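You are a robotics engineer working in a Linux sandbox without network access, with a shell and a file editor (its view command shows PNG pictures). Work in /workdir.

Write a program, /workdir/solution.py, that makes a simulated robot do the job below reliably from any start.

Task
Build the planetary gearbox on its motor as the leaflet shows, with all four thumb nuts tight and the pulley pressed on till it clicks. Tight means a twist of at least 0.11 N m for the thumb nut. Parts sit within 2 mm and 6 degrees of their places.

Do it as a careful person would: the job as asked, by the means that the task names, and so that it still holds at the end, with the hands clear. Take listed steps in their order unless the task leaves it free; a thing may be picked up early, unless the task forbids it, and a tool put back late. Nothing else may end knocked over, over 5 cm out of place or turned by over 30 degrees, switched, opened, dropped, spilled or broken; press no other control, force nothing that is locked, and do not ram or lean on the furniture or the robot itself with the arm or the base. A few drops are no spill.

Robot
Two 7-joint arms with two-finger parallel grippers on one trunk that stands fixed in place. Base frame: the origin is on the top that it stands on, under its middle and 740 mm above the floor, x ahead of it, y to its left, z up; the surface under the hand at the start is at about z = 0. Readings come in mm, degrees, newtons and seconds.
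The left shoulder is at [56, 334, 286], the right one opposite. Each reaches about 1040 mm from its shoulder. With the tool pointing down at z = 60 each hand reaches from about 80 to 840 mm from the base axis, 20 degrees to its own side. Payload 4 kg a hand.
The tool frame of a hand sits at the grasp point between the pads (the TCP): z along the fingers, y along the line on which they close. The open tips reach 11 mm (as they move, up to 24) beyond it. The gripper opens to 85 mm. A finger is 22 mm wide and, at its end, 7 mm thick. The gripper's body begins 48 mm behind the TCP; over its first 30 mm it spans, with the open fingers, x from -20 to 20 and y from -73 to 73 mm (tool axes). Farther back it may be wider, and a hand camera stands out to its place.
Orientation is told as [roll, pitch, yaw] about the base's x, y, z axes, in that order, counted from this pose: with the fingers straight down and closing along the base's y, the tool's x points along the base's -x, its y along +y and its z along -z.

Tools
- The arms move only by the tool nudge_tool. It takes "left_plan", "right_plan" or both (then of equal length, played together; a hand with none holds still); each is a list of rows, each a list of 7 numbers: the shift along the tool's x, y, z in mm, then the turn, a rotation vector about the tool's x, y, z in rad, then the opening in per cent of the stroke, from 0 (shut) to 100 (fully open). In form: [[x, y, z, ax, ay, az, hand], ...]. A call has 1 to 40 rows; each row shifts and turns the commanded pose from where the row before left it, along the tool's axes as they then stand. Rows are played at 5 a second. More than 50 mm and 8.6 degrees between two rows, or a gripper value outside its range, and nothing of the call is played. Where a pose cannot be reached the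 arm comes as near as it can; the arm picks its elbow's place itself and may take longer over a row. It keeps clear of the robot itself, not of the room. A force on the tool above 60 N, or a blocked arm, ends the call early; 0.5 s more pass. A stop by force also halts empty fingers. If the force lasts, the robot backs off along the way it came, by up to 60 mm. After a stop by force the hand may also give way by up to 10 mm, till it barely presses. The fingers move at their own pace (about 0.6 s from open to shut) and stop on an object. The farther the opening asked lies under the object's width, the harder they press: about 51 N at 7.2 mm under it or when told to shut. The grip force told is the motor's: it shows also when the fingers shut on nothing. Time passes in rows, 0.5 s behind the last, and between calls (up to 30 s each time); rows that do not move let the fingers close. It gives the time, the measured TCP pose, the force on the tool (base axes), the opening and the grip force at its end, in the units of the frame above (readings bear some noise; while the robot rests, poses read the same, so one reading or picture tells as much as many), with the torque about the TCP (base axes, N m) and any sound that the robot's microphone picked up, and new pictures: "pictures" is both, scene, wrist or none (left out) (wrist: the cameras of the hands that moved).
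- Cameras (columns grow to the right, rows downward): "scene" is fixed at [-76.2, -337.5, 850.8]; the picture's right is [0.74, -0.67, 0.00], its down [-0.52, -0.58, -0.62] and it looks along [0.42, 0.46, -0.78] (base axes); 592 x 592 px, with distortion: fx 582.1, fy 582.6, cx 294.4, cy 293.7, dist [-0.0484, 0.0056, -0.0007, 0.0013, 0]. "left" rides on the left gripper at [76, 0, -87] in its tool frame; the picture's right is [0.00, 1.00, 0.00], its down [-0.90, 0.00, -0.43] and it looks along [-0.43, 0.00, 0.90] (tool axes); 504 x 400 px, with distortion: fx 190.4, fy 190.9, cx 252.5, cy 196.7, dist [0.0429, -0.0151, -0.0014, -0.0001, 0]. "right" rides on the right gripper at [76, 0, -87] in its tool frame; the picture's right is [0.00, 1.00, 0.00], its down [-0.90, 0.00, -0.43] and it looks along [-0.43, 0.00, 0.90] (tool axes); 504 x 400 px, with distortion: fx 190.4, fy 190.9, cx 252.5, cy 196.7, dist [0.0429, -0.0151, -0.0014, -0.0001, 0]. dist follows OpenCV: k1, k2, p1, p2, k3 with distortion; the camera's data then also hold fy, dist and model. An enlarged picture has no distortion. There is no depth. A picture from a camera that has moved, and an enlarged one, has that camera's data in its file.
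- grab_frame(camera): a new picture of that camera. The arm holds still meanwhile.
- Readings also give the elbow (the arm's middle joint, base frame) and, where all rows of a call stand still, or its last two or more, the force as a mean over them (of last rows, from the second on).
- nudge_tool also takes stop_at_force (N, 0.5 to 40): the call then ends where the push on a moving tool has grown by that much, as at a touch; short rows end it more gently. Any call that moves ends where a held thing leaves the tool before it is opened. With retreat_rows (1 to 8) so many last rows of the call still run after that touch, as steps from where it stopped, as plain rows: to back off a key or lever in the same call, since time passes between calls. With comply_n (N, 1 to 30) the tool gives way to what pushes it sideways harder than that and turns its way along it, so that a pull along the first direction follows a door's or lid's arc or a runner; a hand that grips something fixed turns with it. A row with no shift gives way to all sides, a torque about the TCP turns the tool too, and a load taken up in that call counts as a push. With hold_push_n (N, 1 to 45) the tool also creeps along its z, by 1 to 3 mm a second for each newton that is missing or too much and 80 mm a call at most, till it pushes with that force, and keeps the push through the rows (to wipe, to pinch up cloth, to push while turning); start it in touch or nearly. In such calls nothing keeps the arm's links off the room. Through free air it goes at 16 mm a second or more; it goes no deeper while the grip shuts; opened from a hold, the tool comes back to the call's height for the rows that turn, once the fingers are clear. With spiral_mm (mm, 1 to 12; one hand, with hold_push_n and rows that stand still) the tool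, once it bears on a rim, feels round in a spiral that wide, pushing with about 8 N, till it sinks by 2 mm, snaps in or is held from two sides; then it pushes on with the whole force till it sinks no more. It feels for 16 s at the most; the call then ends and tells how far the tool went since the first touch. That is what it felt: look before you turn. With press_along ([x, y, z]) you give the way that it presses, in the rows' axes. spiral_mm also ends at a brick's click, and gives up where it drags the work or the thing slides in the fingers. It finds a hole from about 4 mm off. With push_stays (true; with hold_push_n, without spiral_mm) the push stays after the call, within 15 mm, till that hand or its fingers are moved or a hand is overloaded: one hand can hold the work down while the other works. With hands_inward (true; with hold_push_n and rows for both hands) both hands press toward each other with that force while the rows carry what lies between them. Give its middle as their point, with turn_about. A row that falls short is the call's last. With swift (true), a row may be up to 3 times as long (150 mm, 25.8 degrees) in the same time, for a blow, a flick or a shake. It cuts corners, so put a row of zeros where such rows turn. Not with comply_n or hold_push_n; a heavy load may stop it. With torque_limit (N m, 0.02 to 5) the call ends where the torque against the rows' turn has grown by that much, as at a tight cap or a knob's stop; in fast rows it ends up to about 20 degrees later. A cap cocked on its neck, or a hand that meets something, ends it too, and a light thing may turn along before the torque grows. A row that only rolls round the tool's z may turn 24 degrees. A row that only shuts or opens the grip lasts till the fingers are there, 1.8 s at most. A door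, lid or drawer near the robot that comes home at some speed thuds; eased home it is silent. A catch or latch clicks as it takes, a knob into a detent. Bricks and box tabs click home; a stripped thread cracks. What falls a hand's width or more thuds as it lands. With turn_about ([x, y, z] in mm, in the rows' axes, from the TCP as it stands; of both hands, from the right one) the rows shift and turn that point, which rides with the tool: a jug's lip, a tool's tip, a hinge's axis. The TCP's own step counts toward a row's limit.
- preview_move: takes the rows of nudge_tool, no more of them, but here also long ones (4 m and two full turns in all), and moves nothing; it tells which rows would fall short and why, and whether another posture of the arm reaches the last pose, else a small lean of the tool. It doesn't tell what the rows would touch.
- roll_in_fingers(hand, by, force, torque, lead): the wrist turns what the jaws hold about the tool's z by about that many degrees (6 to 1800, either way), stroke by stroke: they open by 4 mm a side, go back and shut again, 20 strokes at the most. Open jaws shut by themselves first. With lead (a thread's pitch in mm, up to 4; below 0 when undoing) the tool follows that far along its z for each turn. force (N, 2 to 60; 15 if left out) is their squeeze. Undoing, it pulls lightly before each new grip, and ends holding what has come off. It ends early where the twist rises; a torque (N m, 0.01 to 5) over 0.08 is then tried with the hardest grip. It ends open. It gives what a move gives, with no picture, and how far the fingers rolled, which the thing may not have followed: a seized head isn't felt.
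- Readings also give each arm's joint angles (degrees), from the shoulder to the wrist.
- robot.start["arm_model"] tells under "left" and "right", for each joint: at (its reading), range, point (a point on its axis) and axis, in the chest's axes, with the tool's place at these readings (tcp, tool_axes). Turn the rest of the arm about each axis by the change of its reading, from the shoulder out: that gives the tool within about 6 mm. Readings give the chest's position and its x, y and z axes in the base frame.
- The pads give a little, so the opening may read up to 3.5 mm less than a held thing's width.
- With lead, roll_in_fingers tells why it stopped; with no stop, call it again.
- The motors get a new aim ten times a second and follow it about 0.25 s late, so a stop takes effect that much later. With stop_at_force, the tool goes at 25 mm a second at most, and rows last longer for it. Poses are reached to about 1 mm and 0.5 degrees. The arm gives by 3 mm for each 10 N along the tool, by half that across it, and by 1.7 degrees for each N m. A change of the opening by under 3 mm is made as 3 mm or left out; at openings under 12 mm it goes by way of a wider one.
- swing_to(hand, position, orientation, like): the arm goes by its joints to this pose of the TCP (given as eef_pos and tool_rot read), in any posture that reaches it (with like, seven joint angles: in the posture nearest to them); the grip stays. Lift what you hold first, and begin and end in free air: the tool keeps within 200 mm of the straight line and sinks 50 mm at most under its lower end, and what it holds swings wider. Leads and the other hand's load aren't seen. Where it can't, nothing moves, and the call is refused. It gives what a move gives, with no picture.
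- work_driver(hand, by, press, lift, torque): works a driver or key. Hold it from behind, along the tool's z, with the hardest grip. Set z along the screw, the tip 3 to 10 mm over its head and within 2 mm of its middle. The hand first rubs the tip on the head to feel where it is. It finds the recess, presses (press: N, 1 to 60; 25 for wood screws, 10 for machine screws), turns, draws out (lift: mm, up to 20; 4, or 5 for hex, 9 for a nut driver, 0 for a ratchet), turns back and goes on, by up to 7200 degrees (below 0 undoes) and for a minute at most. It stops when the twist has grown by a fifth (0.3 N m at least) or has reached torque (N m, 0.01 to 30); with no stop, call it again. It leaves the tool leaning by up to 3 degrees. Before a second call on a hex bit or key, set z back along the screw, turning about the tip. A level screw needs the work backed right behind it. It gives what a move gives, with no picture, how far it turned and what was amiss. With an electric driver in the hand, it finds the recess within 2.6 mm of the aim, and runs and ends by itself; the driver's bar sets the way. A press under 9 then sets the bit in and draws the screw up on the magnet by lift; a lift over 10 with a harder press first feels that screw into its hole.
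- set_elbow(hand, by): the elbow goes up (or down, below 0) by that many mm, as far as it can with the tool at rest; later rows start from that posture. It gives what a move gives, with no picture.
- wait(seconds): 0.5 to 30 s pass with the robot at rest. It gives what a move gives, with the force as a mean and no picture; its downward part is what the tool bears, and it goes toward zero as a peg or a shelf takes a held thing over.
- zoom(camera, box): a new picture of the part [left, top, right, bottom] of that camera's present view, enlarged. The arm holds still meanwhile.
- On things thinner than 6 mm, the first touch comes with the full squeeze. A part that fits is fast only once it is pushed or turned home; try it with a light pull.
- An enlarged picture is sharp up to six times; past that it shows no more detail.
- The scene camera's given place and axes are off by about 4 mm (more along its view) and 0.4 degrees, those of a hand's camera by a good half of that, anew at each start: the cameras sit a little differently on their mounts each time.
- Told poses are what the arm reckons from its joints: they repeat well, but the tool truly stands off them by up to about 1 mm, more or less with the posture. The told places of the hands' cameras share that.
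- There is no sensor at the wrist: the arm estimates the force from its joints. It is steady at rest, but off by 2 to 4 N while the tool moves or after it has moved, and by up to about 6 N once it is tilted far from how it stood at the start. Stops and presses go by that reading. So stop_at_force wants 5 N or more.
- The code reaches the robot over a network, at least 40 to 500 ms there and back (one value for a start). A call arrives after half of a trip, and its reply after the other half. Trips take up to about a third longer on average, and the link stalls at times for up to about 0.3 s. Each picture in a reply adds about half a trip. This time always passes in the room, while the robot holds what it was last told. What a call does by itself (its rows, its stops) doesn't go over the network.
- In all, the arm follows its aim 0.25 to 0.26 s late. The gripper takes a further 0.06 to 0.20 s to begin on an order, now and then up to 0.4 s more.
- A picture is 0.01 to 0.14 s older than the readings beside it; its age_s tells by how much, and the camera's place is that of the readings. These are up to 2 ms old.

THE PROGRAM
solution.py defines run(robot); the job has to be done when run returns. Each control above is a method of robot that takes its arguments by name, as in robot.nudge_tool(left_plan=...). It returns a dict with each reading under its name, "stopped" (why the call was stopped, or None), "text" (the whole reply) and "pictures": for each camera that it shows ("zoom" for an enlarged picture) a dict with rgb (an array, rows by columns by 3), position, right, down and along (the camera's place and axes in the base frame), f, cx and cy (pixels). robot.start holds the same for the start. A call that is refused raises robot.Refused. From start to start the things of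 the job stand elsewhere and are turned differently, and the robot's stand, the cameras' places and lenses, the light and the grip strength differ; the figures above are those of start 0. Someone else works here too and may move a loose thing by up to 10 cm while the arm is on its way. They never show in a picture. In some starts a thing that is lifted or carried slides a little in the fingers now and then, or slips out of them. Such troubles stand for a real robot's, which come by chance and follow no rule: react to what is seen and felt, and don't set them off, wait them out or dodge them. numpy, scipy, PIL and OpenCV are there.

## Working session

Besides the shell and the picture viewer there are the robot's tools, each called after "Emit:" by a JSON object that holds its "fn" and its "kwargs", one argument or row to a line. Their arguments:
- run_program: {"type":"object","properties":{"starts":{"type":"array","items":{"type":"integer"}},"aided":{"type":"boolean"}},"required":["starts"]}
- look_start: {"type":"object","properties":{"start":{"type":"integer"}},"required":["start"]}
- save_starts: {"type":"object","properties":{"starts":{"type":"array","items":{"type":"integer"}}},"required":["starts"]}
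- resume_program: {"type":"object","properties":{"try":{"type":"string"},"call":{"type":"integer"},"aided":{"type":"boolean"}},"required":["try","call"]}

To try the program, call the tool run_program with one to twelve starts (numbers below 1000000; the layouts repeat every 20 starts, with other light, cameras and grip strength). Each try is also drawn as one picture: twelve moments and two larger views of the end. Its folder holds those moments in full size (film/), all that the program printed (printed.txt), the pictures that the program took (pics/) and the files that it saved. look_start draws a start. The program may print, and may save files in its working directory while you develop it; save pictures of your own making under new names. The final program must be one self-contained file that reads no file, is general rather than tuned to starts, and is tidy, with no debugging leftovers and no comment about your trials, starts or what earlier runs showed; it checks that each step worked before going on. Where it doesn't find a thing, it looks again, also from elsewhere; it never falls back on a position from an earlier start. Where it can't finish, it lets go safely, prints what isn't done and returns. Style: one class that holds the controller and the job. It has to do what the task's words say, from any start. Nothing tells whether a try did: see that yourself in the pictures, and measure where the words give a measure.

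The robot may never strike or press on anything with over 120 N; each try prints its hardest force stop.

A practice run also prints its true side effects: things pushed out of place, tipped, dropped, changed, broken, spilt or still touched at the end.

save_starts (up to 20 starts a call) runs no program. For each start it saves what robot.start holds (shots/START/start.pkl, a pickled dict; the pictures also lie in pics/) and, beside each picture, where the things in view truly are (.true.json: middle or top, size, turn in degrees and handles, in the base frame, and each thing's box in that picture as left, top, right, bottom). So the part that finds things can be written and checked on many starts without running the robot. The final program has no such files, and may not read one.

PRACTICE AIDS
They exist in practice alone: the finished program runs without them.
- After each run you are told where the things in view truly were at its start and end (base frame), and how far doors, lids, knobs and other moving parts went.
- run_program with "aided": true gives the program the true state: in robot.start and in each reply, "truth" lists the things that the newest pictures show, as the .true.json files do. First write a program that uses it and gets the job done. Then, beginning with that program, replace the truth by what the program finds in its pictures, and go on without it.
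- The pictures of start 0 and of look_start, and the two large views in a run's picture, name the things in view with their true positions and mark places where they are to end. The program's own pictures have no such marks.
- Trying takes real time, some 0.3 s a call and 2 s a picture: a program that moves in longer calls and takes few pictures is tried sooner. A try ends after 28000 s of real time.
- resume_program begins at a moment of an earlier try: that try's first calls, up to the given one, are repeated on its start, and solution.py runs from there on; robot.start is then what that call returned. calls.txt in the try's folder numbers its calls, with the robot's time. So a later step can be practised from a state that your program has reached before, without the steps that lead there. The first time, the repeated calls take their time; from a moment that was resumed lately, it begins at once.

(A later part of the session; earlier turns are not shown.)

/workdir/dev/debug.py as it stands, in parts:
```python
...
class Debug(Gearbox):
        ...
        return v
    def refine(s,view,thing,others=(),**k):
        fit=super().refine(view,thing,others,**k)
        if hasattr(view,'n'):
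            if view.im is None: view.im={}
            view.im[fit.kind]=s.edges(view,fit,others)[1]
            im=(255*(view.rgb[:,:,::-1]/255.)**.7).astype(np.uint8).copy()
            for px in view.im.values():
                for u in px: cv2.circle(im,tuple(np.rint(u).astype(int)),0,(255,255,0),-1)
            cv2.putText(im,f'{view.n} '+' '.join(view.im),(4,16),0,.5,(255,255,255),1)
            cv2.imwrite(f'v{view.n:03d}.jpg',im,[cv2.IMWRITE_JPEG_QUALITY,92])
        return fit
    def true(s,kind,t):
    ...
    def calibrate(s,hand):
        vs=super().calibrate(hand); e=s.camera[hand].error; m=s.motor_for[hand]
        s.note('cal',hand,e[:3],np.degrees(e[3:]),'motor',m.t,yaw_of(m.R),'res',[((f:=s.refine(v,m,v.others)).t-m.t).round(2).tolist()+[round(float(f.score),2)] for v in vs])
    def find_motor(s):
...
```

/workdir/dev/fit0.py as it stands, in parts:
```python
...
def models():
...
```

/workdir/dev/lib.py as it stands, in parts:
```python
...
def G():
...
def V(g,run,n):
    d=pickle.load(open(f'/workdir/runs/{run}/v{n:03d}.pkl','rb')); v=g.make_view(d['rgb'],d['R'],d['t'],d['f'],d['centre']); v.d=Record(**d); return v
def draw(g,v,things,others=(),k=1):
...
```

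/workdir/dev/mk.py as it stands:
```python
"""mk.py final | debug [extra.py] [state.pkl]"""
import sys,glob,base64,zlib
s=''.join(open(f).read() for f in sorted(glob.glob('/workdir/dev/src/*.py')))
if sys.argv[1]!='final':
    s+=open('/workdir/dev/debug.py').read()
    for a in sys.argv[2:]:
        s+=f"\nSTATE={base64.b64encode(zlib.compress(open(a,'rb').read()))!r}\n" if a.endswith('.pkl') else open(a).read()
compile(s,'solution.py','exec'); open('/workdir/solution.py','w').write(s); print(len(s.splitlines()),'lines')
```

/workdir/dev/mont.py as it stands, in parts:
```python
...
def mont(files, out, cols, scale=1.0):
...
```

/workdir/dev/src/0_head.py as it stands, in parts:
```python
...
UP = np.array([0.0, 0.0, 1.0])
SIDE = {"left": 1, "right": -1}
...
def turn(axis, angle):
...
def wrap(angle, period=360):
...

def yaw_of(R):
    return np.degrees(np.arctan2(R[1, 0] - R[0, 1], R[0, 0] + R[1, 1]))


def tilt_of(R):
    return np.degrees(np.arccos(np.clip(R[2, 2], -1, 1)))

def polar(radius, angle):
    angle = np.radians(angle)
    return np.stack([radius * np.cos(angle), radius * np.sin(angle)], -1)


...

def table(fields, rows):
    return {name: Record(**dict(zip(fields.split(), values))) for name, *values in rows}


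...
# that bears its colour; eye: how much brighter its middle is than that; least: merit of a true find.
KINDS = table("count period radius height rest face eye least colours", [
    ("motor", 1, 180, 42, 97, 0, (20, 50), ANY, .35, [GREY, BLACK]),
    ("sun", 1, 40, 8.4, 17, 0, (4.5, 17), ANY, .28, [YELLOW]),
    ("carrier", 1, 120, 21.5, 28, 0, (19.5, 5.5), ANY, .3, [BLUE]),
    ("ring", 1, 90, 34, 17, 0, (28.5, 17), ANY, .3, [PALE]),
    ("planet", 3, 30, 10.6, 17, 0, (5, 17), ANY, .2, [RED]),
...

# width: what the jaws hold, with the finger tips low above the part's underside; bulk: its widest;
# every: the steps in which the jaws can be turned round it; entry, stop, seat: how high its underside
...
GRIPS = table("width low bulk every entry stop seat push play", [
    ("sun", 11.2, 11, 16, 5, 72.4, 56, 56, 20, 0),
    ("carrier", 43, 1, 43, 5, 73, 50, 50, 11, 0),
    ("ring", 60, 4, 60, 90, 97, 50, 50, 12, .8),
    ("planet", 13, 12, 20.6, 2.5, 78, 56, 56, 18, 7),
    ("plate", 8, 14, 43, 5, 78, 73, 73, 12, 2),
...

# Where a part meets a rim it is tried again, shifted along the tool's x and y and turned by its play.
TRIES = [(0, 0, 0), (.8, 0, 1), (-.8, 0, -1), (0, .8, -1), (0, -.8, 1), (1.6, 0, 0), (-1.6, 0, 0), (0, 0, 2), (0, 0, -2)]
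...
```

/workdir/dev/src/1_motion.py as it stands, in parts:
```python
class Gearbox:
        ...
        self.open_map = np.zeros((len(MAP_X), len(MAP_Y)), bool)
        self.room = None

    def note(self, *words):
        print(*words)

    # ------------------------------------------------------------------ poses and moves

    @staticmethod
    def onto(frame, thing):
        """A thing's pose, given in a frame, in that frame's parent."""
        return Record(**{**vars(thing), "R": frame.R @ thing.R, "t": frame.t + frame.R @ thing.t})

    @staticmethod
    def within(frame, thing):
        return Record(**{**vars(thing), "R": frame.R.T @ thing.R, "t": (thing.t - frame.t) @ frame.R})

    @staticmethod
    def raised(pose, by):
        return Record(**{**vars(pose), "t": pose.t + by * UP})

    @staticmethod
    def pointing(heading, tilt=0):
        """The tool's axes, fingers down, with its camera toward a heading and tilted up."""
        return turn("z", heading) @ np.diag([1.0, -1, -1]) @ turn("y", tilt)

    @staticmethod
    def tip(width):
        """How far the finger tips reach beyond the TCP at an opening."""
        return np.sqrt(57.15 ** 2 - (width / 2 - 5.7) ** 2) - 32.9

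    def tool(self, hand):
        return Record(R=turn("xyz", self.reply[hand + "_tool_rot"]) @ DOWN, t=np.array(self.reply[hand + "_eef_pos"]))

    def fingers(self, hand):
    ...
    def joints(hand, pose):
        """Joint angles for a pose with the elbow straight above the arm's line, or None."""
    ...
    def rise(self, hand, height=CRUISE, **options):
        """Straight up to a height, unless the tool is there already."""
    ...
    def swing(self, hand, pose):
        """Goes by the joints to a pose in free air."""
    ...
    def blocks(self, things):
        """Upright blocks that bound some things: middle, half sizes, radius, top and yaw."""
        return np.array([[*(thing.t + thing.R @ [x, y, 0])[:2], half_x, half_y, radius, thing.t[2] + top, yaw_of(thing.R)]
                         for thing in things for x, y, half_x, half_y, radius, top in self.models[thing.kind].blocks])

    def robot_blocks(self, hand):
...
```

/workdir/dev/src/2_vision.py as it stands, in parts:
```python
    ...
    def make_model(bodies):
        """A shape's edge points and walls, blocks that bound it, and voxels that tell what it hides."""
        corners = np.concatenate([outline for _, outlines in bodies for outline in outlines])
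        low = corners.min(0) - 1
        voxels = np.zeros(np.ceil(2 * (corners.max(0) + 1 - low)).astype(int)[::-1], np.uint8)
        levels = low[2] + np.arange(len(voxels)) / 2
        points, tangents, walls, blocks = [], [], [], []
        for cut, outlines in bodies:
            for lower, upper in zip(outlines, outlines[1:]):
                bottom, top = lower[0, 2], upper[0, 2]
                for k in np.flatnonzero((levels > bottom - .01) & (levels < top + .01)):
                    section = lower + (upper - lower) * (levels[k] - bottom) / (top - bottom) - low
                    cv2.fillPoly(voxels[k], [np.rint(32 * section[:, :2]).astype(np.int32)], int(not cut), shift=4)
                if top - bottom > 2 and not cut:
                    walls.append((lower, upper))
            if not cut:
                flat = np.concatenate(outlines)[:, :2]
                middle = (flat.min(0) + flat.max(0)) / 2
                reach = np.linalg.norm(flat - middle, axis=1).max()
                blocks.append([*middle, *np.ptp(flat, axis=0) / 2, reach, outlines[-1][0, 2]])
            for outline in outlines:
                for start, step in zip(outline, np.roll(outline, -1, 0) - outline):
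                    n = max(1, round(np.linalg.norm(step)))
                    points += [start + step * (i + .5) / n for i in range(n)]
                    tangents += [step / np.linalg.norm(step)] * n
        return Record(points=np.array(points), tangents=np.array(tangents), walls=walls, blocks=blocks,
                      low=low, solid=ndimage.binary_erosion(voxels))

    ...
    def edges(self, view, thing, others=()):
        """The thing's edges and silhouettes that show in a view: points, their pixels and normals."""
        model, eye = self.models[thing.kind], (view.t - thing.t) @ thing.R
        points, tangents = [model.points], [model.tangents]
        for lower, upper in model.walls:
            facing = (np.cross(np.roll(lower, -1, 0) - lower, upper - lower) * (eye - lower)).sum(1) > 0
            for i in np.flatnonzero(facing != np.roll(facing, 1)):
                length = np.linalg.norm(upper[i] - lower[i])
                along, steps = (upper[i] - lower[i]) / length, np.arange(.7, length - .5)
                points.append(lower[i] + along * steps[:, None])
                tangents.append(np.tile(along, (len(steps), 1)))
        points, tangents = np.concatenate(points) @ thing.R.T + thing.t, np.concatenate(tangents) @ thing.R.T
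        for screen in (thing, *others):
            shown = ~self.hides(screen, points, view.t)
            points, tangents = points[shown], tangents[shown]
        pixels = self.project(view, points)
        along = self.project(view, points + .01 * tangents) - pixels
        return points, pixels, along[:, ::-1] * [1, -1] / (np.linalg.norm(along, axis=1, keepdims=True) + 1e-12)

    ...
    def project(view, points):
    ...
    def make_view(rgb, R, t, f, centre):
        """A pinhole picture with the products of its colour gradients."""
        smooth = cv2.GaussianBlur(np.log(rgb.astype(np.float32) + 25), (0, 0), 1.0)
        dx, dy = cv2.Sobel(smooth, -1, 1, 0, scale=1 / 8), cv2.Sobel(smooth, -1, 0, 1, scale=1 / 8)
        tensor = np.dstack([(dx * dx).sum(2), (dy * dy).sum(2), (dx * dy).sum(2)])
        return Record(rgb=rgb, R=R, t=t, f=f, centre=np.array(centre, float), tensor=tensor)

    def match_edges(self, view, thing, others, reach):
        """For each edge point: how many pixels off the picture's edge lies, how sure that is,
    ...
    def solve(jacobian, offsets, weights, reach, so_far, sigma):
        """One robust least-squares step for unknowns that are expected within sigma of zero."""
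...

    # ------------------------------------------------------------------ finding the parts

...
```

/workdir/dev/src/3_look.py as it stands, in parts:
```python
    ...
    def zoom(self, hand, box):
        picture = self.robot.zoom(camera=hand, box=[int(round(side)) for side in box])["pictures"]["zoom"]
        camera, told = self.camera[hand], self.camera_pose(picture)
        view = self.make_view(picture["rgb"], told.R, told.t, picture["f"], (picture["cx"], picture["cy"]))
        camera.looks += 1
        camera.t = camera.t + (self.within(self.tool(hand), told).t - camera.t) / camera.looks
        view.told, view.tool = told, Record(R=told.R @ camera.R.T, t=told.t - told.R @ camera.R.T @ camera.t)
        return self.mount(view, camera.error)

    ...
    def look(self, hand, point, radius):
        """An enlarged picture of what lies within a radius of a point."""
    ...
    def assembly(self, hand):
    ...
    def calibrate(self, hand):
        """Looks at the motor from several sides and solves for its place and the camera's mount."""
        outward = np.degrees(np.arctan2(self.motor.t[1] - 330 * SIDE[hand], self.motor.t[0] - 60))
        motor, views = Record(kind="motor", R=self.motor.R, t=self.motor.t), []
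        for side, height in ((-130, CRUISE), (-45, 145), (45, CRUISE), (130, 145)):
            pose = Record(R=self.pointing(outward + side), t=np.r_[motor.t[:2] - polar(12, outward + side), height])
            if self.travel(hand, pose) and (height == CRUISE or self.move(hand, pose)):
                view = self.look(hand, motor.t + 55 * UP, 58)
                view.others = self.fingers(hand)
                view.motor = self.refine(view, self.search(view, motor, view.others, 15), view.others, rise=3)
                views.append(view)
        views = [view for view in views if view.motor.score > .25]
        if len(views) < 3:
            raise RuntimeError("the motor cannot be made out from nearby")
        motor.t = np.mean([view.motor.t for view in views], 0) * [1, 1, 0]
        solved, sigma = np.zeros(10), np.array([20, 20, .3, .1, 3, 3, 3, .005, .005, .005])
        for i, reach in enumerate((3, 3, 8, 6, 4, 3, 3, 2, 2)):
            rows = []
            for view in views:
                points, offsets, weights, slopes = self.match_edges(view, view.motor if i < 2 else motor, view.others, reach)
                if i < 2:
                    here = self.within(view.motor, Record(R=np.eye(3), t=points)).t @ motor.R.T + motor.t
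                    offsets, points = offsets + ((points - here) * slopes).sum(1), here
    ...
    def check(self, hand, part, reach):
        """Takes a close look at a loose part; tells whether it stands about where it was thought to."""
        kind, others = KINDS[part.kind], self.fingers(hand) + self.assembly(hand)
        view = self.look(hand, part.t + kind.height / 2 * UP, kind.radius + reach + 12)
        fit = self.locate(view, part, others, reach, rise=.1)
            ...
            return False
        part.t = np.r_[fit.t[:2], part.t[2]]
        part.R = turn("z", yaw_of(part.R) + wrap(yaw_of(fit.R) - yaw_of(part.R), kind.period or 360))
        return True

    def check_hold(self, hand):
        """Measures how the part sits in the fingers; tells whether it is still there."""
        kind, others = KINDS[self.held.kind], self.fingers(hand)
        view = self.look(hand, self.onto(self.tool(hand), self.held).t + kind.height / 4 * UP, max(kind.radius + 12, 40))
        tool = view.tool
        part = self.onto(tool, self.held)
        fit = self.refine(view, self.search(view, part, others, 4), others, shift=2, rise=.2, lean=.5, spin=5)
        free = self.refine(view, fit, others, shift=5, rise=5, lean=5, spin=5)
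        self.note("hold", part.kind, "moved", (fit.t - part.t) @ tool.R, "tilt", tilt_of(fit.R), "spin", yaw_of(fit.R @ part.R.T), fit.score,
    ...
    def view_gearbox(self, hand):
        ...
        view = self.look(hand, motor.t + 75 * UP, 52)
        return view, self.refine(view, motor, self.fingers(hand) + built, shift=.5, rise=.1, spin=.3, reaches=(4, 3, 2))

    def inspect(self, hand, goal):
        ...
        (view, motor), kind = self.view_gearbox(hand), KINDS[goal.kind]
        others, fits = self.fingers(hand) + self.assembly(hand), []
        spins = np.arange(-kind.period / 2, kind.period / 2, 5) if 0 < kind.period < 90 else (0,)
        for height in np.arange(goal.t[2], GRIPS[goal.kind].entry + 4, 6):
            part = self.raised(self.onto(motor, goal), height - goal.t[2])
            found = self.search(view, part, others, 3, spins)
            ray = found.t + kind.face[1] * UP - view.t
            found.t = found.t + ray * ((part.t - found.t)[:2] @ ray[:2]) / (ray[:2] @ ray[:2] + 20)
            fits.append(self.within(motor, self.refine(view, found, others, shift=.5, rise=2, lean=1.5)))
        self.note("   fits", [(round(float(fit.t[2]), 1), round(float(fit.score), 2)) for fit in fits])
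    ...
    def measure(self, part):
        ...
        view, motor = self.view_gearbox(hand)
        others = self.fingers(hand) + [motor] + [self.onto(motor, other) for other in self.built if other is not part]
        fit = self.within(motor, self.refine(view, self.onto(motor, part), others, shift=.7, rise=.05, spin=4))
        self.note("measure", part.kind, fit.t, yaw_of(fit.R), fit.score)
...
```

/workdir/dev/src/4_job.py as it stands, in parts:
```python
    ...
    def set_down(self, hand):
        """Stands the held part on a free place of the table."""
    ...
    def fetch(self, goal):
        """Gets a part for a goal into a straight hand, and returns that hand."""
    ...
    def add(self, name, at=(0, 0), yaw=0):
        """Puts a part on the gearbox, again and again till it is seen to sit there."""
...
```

View /workdir/dev/m.png

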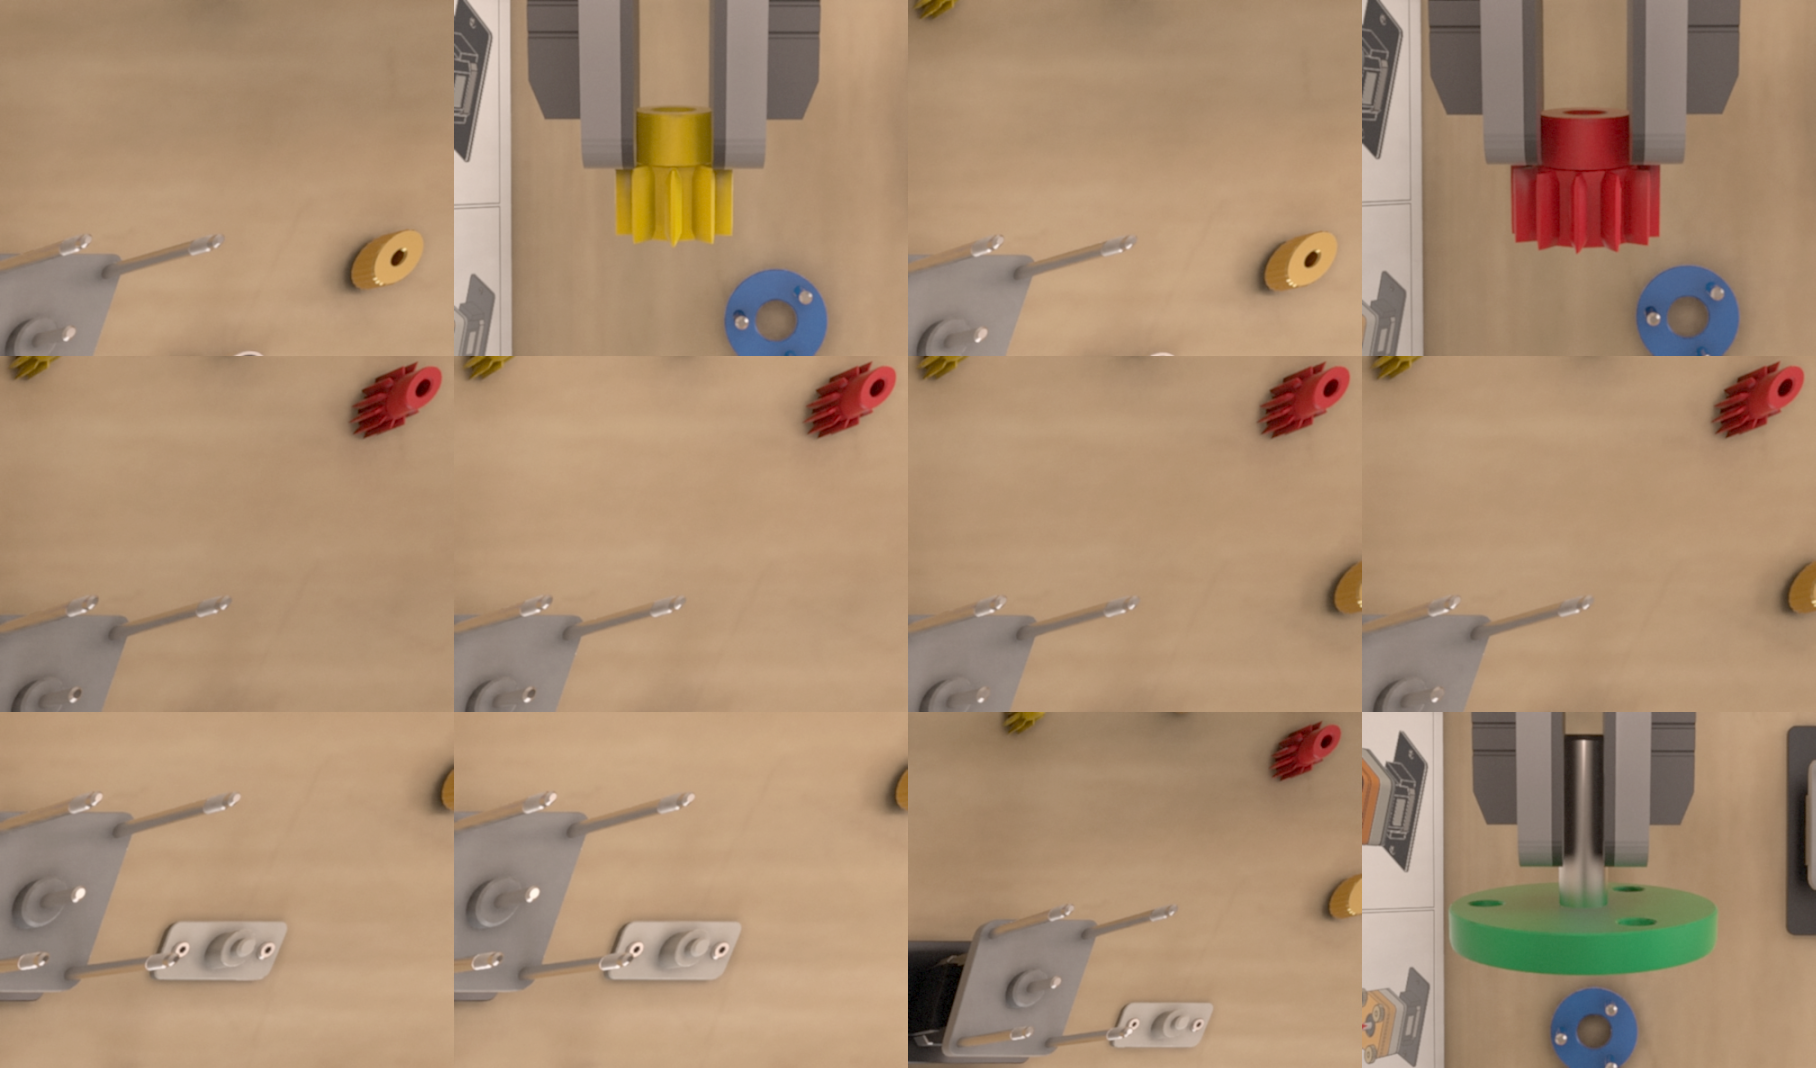

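```bash
cd /workdir/dev; grep REFUSED ../runs/021_start7/log.txt | cut -c1-260 | sort | uniq -c | sort -rn | head -4; cat > x2.py <<'E'
def main(g):
    for name in ('sun','planet','nut','pulley','bearing','carrier','plate','ring','cover'):
        goal=Record(kind=name,R=np.eye(3),t=np.r_[0,0,GRIPS[name].seat])
        plan=g.fetch(goal); h=plan.hand; o='left' if h=='right' else 'right'; s=SIDE[h]
        g.rise(h)
        cam=g.camera[o]; R=g.pointing(90*s,25); c=np.r_[430.,0,330]
        for tag,tilt,roll in (('side',90,0),('below',135,0),('flank',90,90)):
            if tag=='flank' and name not in('sun','nut'): continue
            Rh=g.pointing(-90*s,tilt)@turn('z',roll)
            ok1=g.swing(h,Record(R=Rh,t=c-Rh@(g.held.t+g.held.R[:,2]*5)))
            if not ok1 and roll:
                Rh=g.pointing(-90*s,tilt)@turn('z',-roll)
                ok1=g.swing(h,Record(R=Rh,t=c-Rh@(g.held.t+g.held.R[:,2]*5)))
            ok=tag!='side' or g.swing(o,Record(R=R,t=c-175*(R@cam.R)[:,2]-R@cam.t+[0,-25*s,0]))
            p=g.onto(g.tool(h),g.held)
            v=g.look(o,c,max(22,KINDS[name].radius+8))
            pickle.dump(dict(part=p,n=v.n,fingers=g.fingers(h)),open(f'{name}_{tag}.pkl','wb')); g.note(name,tag,ok1,ok,v.n)
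        g.swing(o,Record(R=g.pointing(0), t=np.array([170.0, 320 * SIDE[o], 450])))
        g.set_down(h)
E
python mk.py debug x2.py ../runs/020_start7/state_38.pkl; python - <<'E'
from lib import *
g=G()
import pickle
st=pickle.load(open('../runs/020_start7/state_38.pkl','rb'))
for h in SIDE:
    s=SIDE[h]; o='left' if h=='right' else 'right'; cam=st['camera'][o]; c=np.r_[430.,0,330]
    for tilt in (90,120,135):
        Rh=g.pointing(-90*s,tilt); print(h,tilt,g.joints(h,Record(R=Rh,t=c-Rh@[0,0,30])))
    R=g.pointing(90*s,25); print(g.joints(o,Record(R=R,t=c-175*(R@cam.R)[:,2]-R@cam.t+[0,-25*s,0])))
E
```

```text
     20       REFUSED swing_to it found no way there; nothing moved
1265 lines
left 90 [ -1.47  37.03   0.   121.18 -88.63  90.55 158.22]
left 120 [   5.55   63.37    0.    117.44  -95.09  120.07 -179.07]
left 135 [  13.66   73.79    0.    110.46  -99.43  135.85 -174.07]
[ 21.26  11.46   0.    82.84 -23.82  77.25  72.33]
right 90 [ -1.47  37.03   0.   121.18 -88.63  90.55 158.22]
right 120 [   5.55   63.37    0.    117.44  -95.09  120.07 -179.07]
right 135 [  13.66   73.79    0.    110.46  -99.43  135.85 -174.07]
[ 21.25  11.41   0.    82.93 -23.82  77.21  72.36]
```

```bash
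cd /workdir/dev; cat > x2.py <<'E'
def main(g):
    for name in ('sun','planet','nut','pulley','bearing','carrier','plate','ring','cover'):
        goal=Record(kind=name,R=np.eye(3),t=np.r_[0,0,GRIPS[name].seat])
        plan=g.fetch(goal); h=plan.hand; o='left' if h=='right' else 'right'; s=SIDE[h]
        g.rise(h)
        cam=g.camera[o]; c=np.r_[500.,0,300]
        for tag,tilt,roll,vt in (('side',90,0,25),('below',100,0,75),('flank',90,90,25)):
            if tag=='flank' and name not in('sun','nut'): continue
            R=g.pointing(90*s,vt)
            Rh=g.pointing(-70*s,tilt)@turn('z',roll*s)
            ok1=g.swing(h,Record(R=Rh,t=c-Rh@(g.held.t+g.held.R[:,2]*5)))
            if not ok1 and roll:
                Rh=g.pointing(-70*s,tilt)@turn('z',-roll*s)
                ok1=g.swing(h,Record(R=Rh,t=c-Rh@(g.held.t+g.held.R[:,2]*5)))
            ok=g.swing(o,Record(R=R,t=c-(175 if vt<30 else 215)*(R@cam.R)[:,2]-R@cam.t+[0,-25*s*(vt<30),0]))
            p=g.onto(g.tool(h),g.held)
            v=g.look(o,c,max(22,KINDS[name].radius+8))
            pickle.dump(dict(part=p,n=v.n,fingers=g.fingers(h)),open(f'{name}_{tag}.pkl','wb')); g.note(name,tag,ok1,ok,v.n)
        g.swing(o,Record(R=g.pointing(0), t=np.array([170.0, 320 * SIDE[o], 450])))
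        g.set_down(h)
E
python mk.py debug x2.py ../runs/020_start7/state_38.pkl; python - <<'E'
from lib import *
g=G()
import pickle
st=pickle.load(open('../runs/020_start7/state_38.pkl','rb'))
for h in ['left']:
    s=SIDE[h]; o='left' if h=='right' else 'right'; cam=st['camera'][o]; c=np.r_[500.,0,300]
    for tilt,roll in ((90,0),(100,0),(90,90),(90,-90)):
        Rh=g.pointing(-70*s,tilt)@turn('z',roll); print(h,tilt,g.joints(h,Record(R=Rh,t=c-Rh@[0,0,30])))
    for vt in(25,75):
        R=g.pointing(90*s,vt); t=c-(175 if vt<30 else 215)*(R@cam.R)[:,2]-R@cam.t+[0,-25*s*(vt<30),0]; print(t,g.joints(o,Record(R=R,t=t)))
E
```

```text
1266 lines
left 90 [   1.94   39.75    0.    130.18 -111.63   86.25  170.64]
left 100 [   2.78   50.19    0.    129.3  -112.86   99.8   179.52]
left 90 [   1.94   39.75    0.    130.18 -111.63   86.25  -99.36]
left 90 [   1.94   39.75    0.    130.18 -111.63   86.25   80.64]
[500.11 -55.21 364.34] [ 18.12  20.96   0.    75.27 -24.37  76.76  76.07]
[500.12 -99.1  344.21] [ -8.79  31.63   0.   102.76 -73.2   85.66 134.92]
```

Emit:
{"fn": "resume_program", "kwargs": {
  "try": "020_start7",
  "call": 38,
  "aided": true
}}

```text
start 7: the program ran to its end; ended at 661 s after 259 calls; force stops 0; side effects: none; picture: runs/022_start7/film.png
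truly, at the start (base frame, mm): sun gear middle [483.0, -19.0, 9.0], turned 169.0 degrees; planet carrier middle [409.0, 47.0, 14.0], turned 142.0 degrees; ring gear middle [231.0, 168.0, 9.0], turned -101.0 degrees; planet gear middle [187.0, -149.0, 9.0], turned -61.0 degrees; planet gear middle [296.0, 40.0, 9.0], turned 66.0 degrees; planet gear middle [476.0, 161.0, 9.0], turned -4.0 degrees; output plate middle [215.0, 28.0, 17.0], turned 145.0 degrees; gearbox cover middle [160.0, -274.0, 12.0], turned 116.0 degrees; output bearing middle [310.0, -165.0, 15.0], turned -90.0 degrees; thumb nut middle [245.0, -146.0, 7.0], turned -101.0 degrees; thumb nut middle [245.0, -63.0, 7.0], turned 134.0 degrees; thumb nut middle [356.0, -218.0, 7.0], turned -3.0 degrees; thumb nut middle [455.0, -111.0, 7.0], turned 142.0 degrees; belt pulley middle [369.0, -346.0, 9.0], turned -119.0 degrees; leaflet middle [616.0, -1.0, 133.0], turned -90.0 degrees
truly, at the end (base frame, mm): sun gear middle [445.0, -29.0, 9.0], turned 162.0 degrees; planet carrier middle [446.0, 60.0, 14.0], turned 30.0 degrees; ring gear middle [281.0, 135.0, 9.0], turned -180.0 degrees; planet gear middle [187.0, -149.0, 9.0], turned -61.0 degrees; planet gear middle [430.0, -179.0, 9.0], turned 60.0 degrees; planet gear middle [476.0, 161.0, 9.0], turned -4.0 degrees; output plate middle [206.0, 45.0, 17.0], turned 149.0 degrees; gearbox cover middle [355.0, 241.0, 12.0], turned 90.0 degrees; output bearing middle [370.0, -239.0, 4.0], turned -90.0 degrees; thumb nut middle [245.0, -146.0, 7.0], turned -101.0 degrees; thumb nut middle [245.0, -63.0, 7.0], turned 134.0 degrees; thumb nut middle [401.0, 136.0, 7.0], turned -4.0 degrees; thumb nut middle [455.0, -111.0, 7.0], turned 142.0 degrees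; belt pulley middle [371.0, -330.0, 9.0], turned -119.0 degrees; leaflet middle [616.0, -1.0, 133.0], turned -90.0 degrees
solution.py:1241: UserWarning: Gimbal lock detected. Setting third angle to zero since it is not possible to uniquely determine all angles.
  try: main(g)
```

```bash
cd /workdir/runs/022_start7; grep -E 'below|side|flank|Error' log.txt | tr '\n' ';'; cd /workdir/dev; python - <<'E'
from lib import *
g=G(); ims=[]
for name,tag in (('sun','below'),('planet','below'),('nut','side'),('nut','below'),('pulley','side'),('pulley','below'),('bearing','below'),('carrier','below'),('plate','below'),('ring','below'),('cover','below'),('sun','flank')):
        d=pickle.load(open(f'../runs/022_start7/{name}_{tag}.pkl','rb')); v=V(g,'022_start7',d['n'])
        ims.append((255*(v.rgb[:,:,::-1]/255.)**.6).astype(np.uint8))
mont(ims,'m.png',4,.9)
E
```

```text
sun side True True 53;sun below True True 56;sun flank True True 59;planet side True True 80;planet below True True 83;nut side False True 103;nut below False True 105;nut flank True True 108;pulley side False True 128;pulley below False True 130;bearing side False True 150;bearing below False True 152;carrier side True True 173;carrier below True True 176;plate side False True 195;plate below False True 197;ring side False True 234;ring below False True 236;cover side False True 274;cover below False True 276;
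```

View /workdir/dev/m.png

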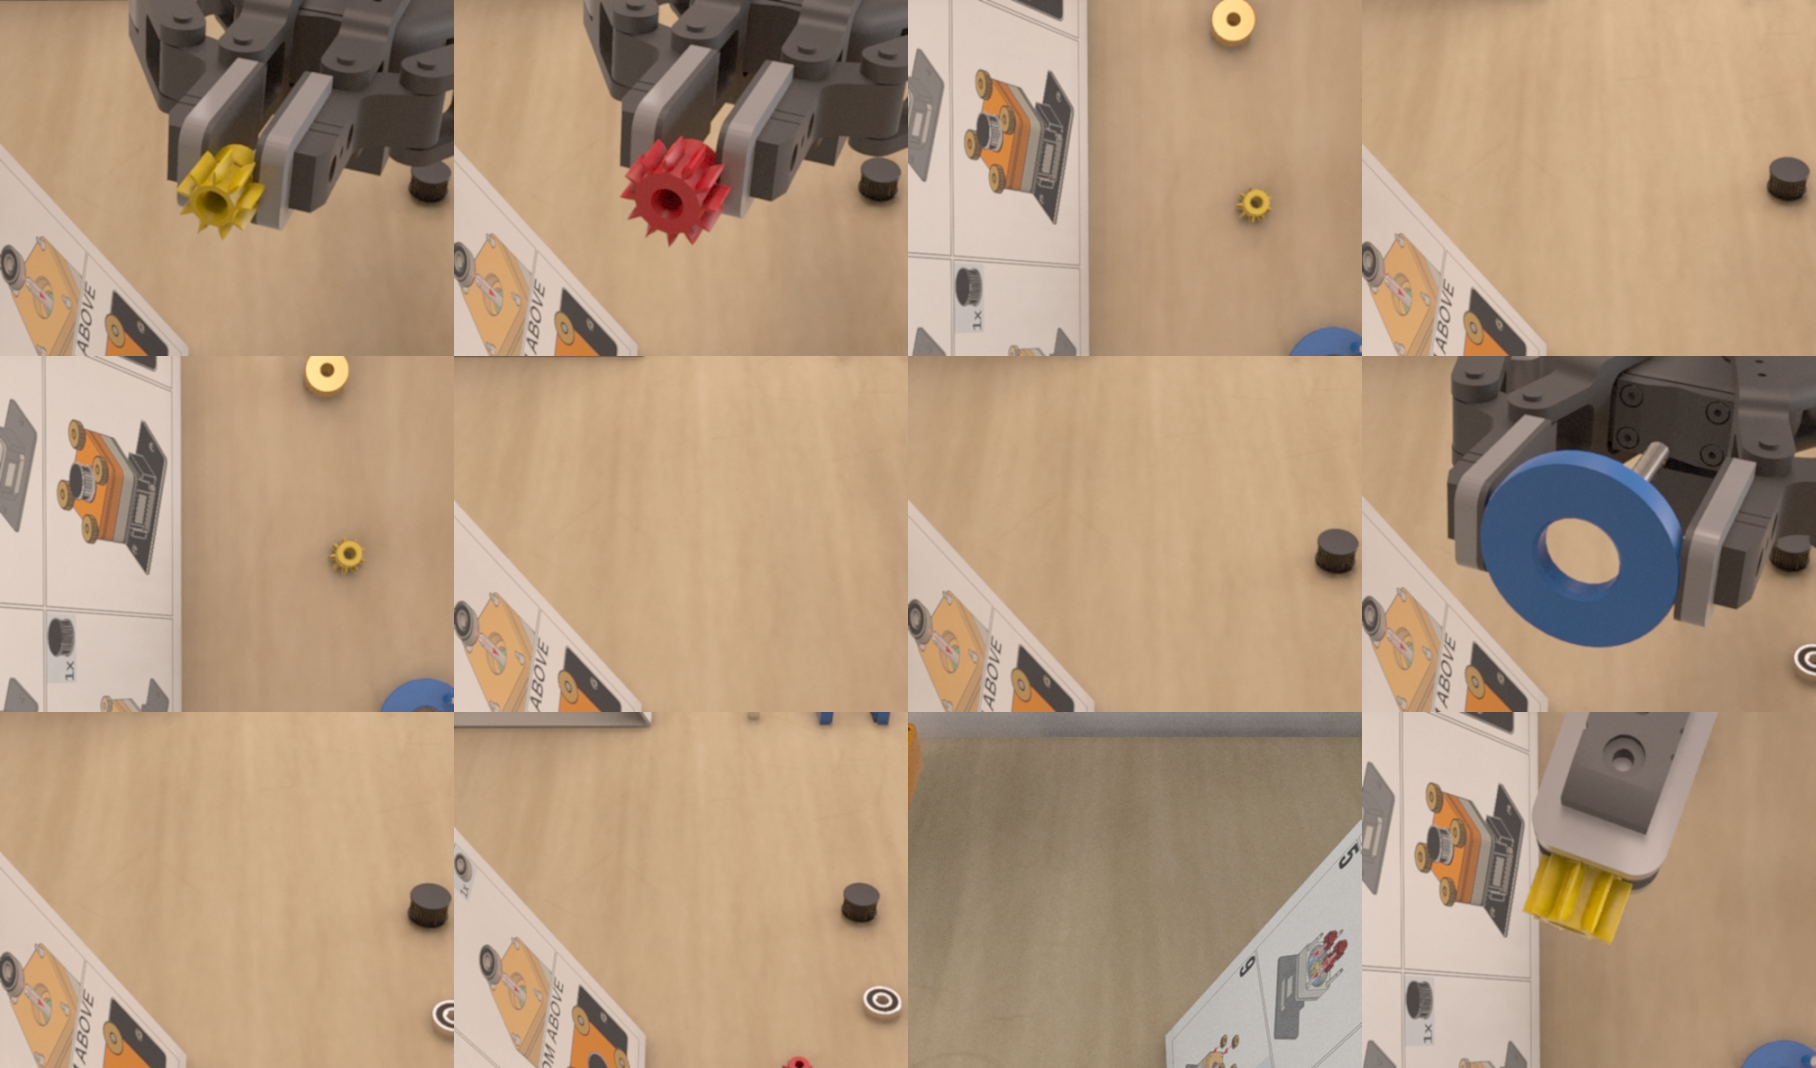

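```bash
cd /workdir; python - <<'E'
import json,glob,collections
c=collections.defaultdict(list)
for s in range(20):
    names=set()
    for f in glob.glob(f'shots/{s}/pics/*.true.json'):
        d=json.load(open(f)); d=d if isinstance(d,list) else d.get('things',d)
        for t in d: names.add((t['name'],tuple(t['size'])))
    for n in names: c[n].append(s)
for k,v in sorted(c.items()): print(k,v if len(v)<20 else 'all')
E
ls runs/007_start2 | head -30 | tr '\n' ' '; sed -n 1,40p dev/t8.py
```

```text
('belt pulley', (26.0, 26.0, 18.0)) [0, 1, 2, 3, 4, 5, 7, 8, 9, 10, 11, 12, 13, 14, 15, 16, 17, 18, 19]
('gearbox cover', (60.0, 60.0, 23.0)) all
('leaflet', (420.0, 193.0, 265.0)) all
('output bearing', (24.0, 24.0, 7.0)) all
('output plate', (43.0, 43.0, 33.0)) all
('pinion', (27.0, 27.0, 8.0)) [6]
('planet carrier', (43.0, 43.0, 28.0)) all
('planet gear', (21.0, 21.0, 17.0)) all
('ring gear', (60.0, 60.0, 17.0)) all
('spacer', (12.0, 12.0, 18.0)) [6]
('sun gear', (16.0, 16.0, 17.0)) all
('thumb nut', (20.0, 20.0, 13.0)) all
calls.txt film film.png pics printed.txt solution.py survey.pkl import pickle,sys,glob,time
exec(open('/workdir/dev/src/0_head.py').read()+'\nclass G:\n'+open('/workdir/dev/src/2_vision.py').read())
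from mont import mont
np.set_printoptions(precision=1,suppress=True,linewidth=200)
g=G(); t0=time.time(); g.models={k:g.make_model(b) for k,b in SHAPES.items()}; print(time.time()-t0)
NAME={'sun gear':'sun','planet carrier':'carrier','ring gear':'ring','planet gear':'planet','output plate':'plate','gearbox cover':'cover','output bearing':'bearing','thumb nut':'nut','belt pulley':'pulley'}
def V(p): return g.make_view(p['rgb'],Rotation.from_matrix(np.c_[p['right'],p['down'],p['along']]).as_matrix(),np.array(p['position']),p['f'],(p['cx'],p['cy']))
res={};ims=[]
for s in sys.argv[1:]:
    out,T=pickle.load(open(f'/workdir/runs/007_start{s}/survey.pkl','rb'))
    from geo import truth
    T=list({(t['name'],tuple(t['centre'])):t for t in T+truth(int(s))}.values())
    got=set()
    for hand in('left','right'):
        t0=time.time()
        plan=g.from_above([V(p) for h,p in out if h==hand],(-80,-650),(600,650),1.0)
        found=g.detect(plan); low=plan.open
        im=(255*(plan.rgb[:,:,::-1]/255.)**.7).astype(np.uint8); im[~low]//=2
        for f in found:
            c=[(np.linalg.norm(np.array(t['centre'][:2])-f.t[:2]),i) for i,t in enumerate(T) if NAME.get(t['name'])==f.kind]
            if f.kind=='motor':
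                b=[t for t in T if t['name']=='output bearing'][0]['centre']; d=np.linalg.norm(f.t[:2]-b[:2]); ok=abs(d-115)<15 and f.score>.25
            else: ok=bool(c) and min(c)[0]<8
            if ok and f.kind!='motor': got.add(min(c)[1])
            res.setdefault((f.kind,ok),[]).append((round(f.merit,2),round(f.score,2),0,s+hand[0],f.t[:2].round().astype(int).tolist()))
            if 1:
                for u in g.edges(plan,f)[1]: cv2.circle(im,tuple(np.rint(u).astype(int)),0,(255,255,0) if ok else (0,0,255),-1)
        ims.append(np.rot90(im))
    print(s,round(time.time()-t0,1),'missed',[(t['name'],t['centre']) for i,t in enumerate(T) if i not in got and t['name'] in NAME])
for k in KINDS:
    a=sorted(res.get((k,True),[])); b=sorted(res.get((k,False),[]),reverse=True)
    f=lambda L:' '.join(f"{float(x[0]):.2f}/{float(x[1]):.2f}@{x[3]}{x[4]}" for x in L)
    print(k,len(a),'med',np.median([x[0] for x in a]),np.median([x[1] for x in a]),'\n   low',f(a[:4]),'\n   false',len(b),f(b[:5]))
mont(ims[:4],'/workdir/dev/m.png',2,.7)
```

```bash
cd /workdir/dev; cp -r src src_020; python - <<'E'
import re
def sub(f,a,b,n=1):
    s=open('src/'+f).read(); assert s.count(a)>=1,(f,a); assert n==0 or s.count(a)==n,(f,a,s.count(a)); open('src/'+f,'w').write(s.replace(a,b))
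sub('0_head.py','''def yaw_of(R):
    return np.degrees(np.arctan2(R[1, 0] - R[0, 1], R[0, 0] + R[1, 1]))
''','''def yaw_of(R):
    """The heading of a frame's x or, if the frame leans much, of its z."""
    x, y, _ = R[:, 0 if abs(R[2, 2]) > .94 else 2]
    return np.degrees(np.arctan2(y, x))
''')
sub('0_head.py','''def polar(''','''def upright(thing):
    return thing.R[2, 2] > .94


def polar(''')
s=open('src/0_head.py').read()
a=s.index('# width: what the jaws hold'); b=s.index('# Where a part meets a rim')
s=s[:a]+'''# width: what a straight hand holds, its finger tips low above the part's underside; bulk, waist: what
# a tilted hand holds, and how high on the part; every: the steps in which the jaws can be turned round it;
# entry, stop, seat: how high its underside is when it first meets the gearbox, when it slides on no
# farther, and when it is home; push: the force that it may take; play: the turn by which it is tried again.
GRIPS = records("width low bulk waist every entry stop seat push play", [
    ("sun", 11.2, 11, 16, 4.8, 5, 72.4, 56, 56, 20, 0),
    ("carrier", 43, 1, 43, 2.7, 5, 73, 50, 50, 11, 0),
    ("ring", 60, 4, 60, 8.5, 90, 97, 50, 50, 12, .8),
    ("planet", 13, 12, 20.6, 4.8, 2.5, 78, 56, 56, 18, 7),
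    ("plate", 8, 14, 8, 24, 5, 78, 73, 73, 12, 2),
    ("cover", 60, 7, 60, 11.5, 90, 106, 67, 67, 12, .8),
    ("bearing", 24, 1, 24, 3.5, 5, 106, 96, 83, 22, 0),
    ("nut", 20, 4, 20, 8.2, 5, 97, 94.5, 90, 9, 0),
    ("pulley", 26, 1.5, 26, 10, 5, 106, 96, 90, 20, 0)])

'''+s[b:]
s=s.replace('def table(fields','def records(fields').replace('KINDS = table(','KINDS = records(')
open('src/0_head.py','w').write(s)

sub('1_motion.py','''        return np.array([[*(thing.t + thing.R @ [x, y, 0])[:2], half_x, half_y, radius, thing.t[2] + top, yaw_of(thing.R)]
                         for thing in things for x, y, half_x, half_y, radius, top in self.models[thing.kind].blocks])
''','''        blocks = []
        for thing in things:
            if upright(thing):
                blocks += [[*(thing.t + thing.R @ [x, y, 0])[:2], *sizes, thing.t[2] + top, yaw_of(thing.R)]
                           for x, y, *sizes, top in self.models[thing.kind].blocks]
            else:
                middle, points = self.middle(thing), self.outline(thing)
                blocks.append([*middle[:2], 99, 99, np.hypot(*(points - middle).T[:2]).max(), points[:, 2].max(), 0])
        return np.array(blocks)
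''')
sub('1_motion.py','''    def tool(self, hand):''','''    @staticmethod
    def middle(thing):
        return thing.t + thing.R[:, 2] * KINDS[thing.kind].height / 2

    def outline(self, thing):
        return self.models[thing.kind].points @ thing.R.T + thing.t

    def resting(self, name, R, spot):
        """A part that is turned by R and lies on a spot, with its middle above that."""
        part = Record(kind=name, R=R, t=np.zeros(3))
        part.t = spot - np.r_[self.middle(part)[:2], self.outline(part)[:, 2].min()]
        return part

    def tool(self, hand):''')

# vision: several views at once, fingers carried by the view
sub('2_vision.py','for screen in (thing, *others):','for screen in (thing, *view.fingers, *others):')
sub('2_vision.py','centre=np.array(centre, float), tensor=tensor)','centre=np.array(centre, float), tensor=tensor, fingers=[])')
s=open('src/2_vision.py').read()
a=s.index('    def refine('); b=s.index('    # ------------------------------------------------------------------ finding the parts')
s=s[:a]+'''    def refine(self, views, thing, others=(), shift=5, rise=.3, lean=.01, spin=10, reaches=(6, 4, 3, 2, 2)):
        """The thing, moved till its edges lie on the pictures'; score is the share of them that do."""
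        fit, moved = Record(kind=thing.kind, R=thing.R, t=thing.t), np.zeros(6)
        sigma = np.r_[shift, shift, rise, np.radians([lean, lean, spin if KINDS[thing.kind].period else .01])]
        for reach in reaches:
            matches = [self.match_edges(view, fit, others, reach) for view in views]
            points, offsets, weights, slopes = map(np.concatenate, zip(*matches))
            jacobian = np.c_[slopes, np.cross(points - fit.t, slopes) @ fit.R]
            step = self.solve(jacobian, offsets, weights, reach, moved, sigma)
            moved += step
            fit.t, fit.R = fit.t + step[:3], fit.R @ Rotation.from_rotvec(step[3:]).as_matrix()
            fit.score = np.mean(weights * (abs(offsets - jacobian @ step) < 1.2))
        return fit

    def search(self, views, trials, others=(), reach=10, lifts=(0,)):
        """Of some trial poses the one that suits the pictures best, shifted within reach and by one of the lifts."""
        scale = views[0].f / np.linalg.norm(trials[0].t - views[0].t)
        shrink, fields = 2 if scale > 2.5 else 1, []
        for view in views:
            xx, yy, xy = np.moveaxis(cv2.GaussianBlur(view.tensor, (0, 0), shrink / 2), 2, 0)
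            fields.append((np.dstack([xx - yy, 2 * xy]) / (xx + yy + .015 ** 2)[..., None])[::shrink, ::shrink])
        steps = np.linspace(-reach, reach, 2 * int(reach * scale / shrink) + 3)
        shifts, best = np.stack(np.meshgrid(steps, steps, lifts), -1).reshape(len(steps), -1, 3), (-np.inf, None)
        for trial in trials:
            votes = np.zeros(shifts.shape[:2])
            for view, field in zip(views, fields):
                points, pixels, n = self.edges(view, trial, others)
                if len(points) < 10 or np.ptp(pixels, axis=0).max() > 1000:
                    continue
                moves = (self.project(view, points.mean(0) + shifts) - self.project(view, points.mean(0))) / shrink
                cells, pad = np.rint(pixels / shrink).astype(int), min(int(abs(moves).max()) + 2, 300)
                low, size = cells.min(0), np.ptp(cells, axis=0) + 1
                pattern = np.zeros((size[1], size[0], 2), np.float32)
                np.add.at(pattern, tuple((cells - low).T[::-1]), np.c_[n[:, 0] ** 2 - n[:, 1] ** 2, 2 * n.prod(1)])
                window = cv2.warpAffine(field, np.c_[np.eye(2), pad - low], tuple(map(int, size + 2 * pad)))
                votes += cv2.remap(cv2.matchTemplate(window, pattern, cv2.TM_CCORR) / len(points),
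                                   (moves + pad).astype(np.float32), None, cv2.INTER_LINEAR)
            if votes.max() > best[0]:
                best = votes.max(), Record(kind=trial.kind, R=trial.R, t=trial.t + shifts.reshape(-1, 3)[votes.argmax()])
        return best[1]

    @staticmethod
    def spun(thing):
        """A thing at all its different turns about its axis."""
        period = KINDS[thing.kind].period
        return [Record(kind=thing.kind, R=thing.R @ turn("z", spin), t=thing.t)
                for spin in (np.arange(0, period, min(period / 6, 8)) if period else (0,))]

    def locate(self, view, thing, others=(), reach=10, **freedom):
        """Finds a thing near where it is thought to be, whatever its turn."""
        found = self.search([view], self.spun(thing), others, reach)
        return self.refine([view], found, others, reaches=(4, 3, 2, 2), **freedom)

'''+s[b:]
open('src/2_vision.py','w').write(s)

f='3_look.py'
sub(f,'''        view.told, view.tool = told,''','''        view.fingers = self.fingers(hand)
        view.told, view.tool = told,''')
sub(f,'''                view.others = self.fingers(hand)
                view.motor = self.refine(view, self.search(view, motor, view.others, 15), view.others, rise=3)
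''','''                view.motor = self.refine([view], self.search([view], [motor], reach=15), rise=3)
''')
sub(f,'view.motor if i < 2 else motor, view.others, reach)','view.motor if i < 2 else motor, (), reach)')
sub(f,'kind, others = KINDS[part.kind], self.fingers(hand) + self.assembly(hand)','kind, others = KINDS[part.kind], self.assembly(hand)')
sub(f,'view = self.look(hand, part.t + kind.height / 2 * UP, kind.radius + reach + 12)','view = self.look(hand, self.middle(part), kind.radius + reach + 12)')
sub(f,'''        part.t = np.r_[fit.t[:2], part.t[2]]
        part.R = turn("z", yaw_of(part.R) + wrap(yaw_of(fit.R) - yaw_of(part.R), kind.period or 360))
''','''        part.t = np.r_[fit.t[:2], part.t[2]]
        part.R = turn("z", wrap(yaw_of(fit.R) - yaw_of(part.R), kind.period or 360)) @ part.R
''')
sub(f,'''        kind, others = KINDS[self.held.kind], self.fingers(hand)
        view = self.look(hand, self.onto(self.tool(hand), self.held).t + kind.height / 4 * UP, max(kind.radius + 12, 40))
''','''        view = self.look(hand, self.middle(self.onto(self.tool(hand), self.held)), max(KINDS[self.held.kind].radius + 14, 40))
''')
sub(f,'''self.refine(view, self.search(view, part, others, 4), others, shift=2, rise=.2, lean=.5, spin=5)''','''self.refine([view], self.search([view], [part], reach=4), shift=2, rise=.2, lean=.5, spin=5)''')
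sub(f,'self.refine(view, fit, others, shift=5,','self.refine([view], fit, shift=5,')
sub(f,'self.refine(view, motor, self.fingers(hand) + built,','self.refine([view], motor, built,')
sub(f,'''        others, fits = self.fingers(hand) + self.assembly(hand), []
        spins = np.arange(-kind.period / 2, kind.period / 2, 5) if 0 < kind.period < 90 else (0,)
''','''        others, fits = self.assembly(hand), []
''')
sub(f,'found = self.search(view, part, others, 3, spins)','found = self.search([view], self.spun(part) if kind.period < 90 else [part], others, 3)')
sub(f,'self.refine(view, found, others, shift=.5','self.refine([view], found, others, shift=.5')
sub(f,'others = self.fingers(hand) + [motor] +','others = [motor] +')
sub(f,'self.refine(view, self.onto(motor, part)','self.refine([view], self.onto(motor, part)')
s=open('debug.py').read()
s=s.replace('''    def refine(s,view,thing,others=(),**k):
        fit=super().refine(view,thing,others,**k)
        if hasattr(view,'n'):''','''    def refine(s,views,thing,others=(),**k):
        fit=super().refine(views,thing,others,**k)
        for view in views: s.overlay(view,fit,others)
        return fit
    def overlay(s,view,fit,others):
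        if hasattr(view,'n'):''').replace('''[cv2.IMWRITE_JPEG_QUALITY,92])
        return fit''','''[cv2.IMWRITE_JPEG_QUALITY,92])''').replace('s.refine(v,m,v.others)','s.refine([v],m)')
open('debug.py','w').write(s)
s=open('lib.py').read().replace("v.d=Record(**d); return v","v.d=Record(**d); v.fingers=d['fingers']; return v"); open('lib.py','w').write(s)
E
grep -n 'others' src/3_look.py | head -20
```

```text
132:        kind, others = KINDS[part.kind], self.assembly(hand)
134:        fit = self.locate(view, part, others, reach, rise=.1)
167:        others, fits = self.assembly(hand), []
170:            found = self.search([view], self.spun(part) if kind.period < 90 else [part], others, 3)
173:            fits.append(self.within(motor, self.refine([view], found, others, shift=.5, rise=2, lean=1.5)))
181:        others = [motor] + [self.onto(motor, other) for other in self.built if other is not part]
182:        fit = self.within(motor, self.refine([view], self.onto(motor, part), others, shift=.7, rise=.05, spin=4))
```

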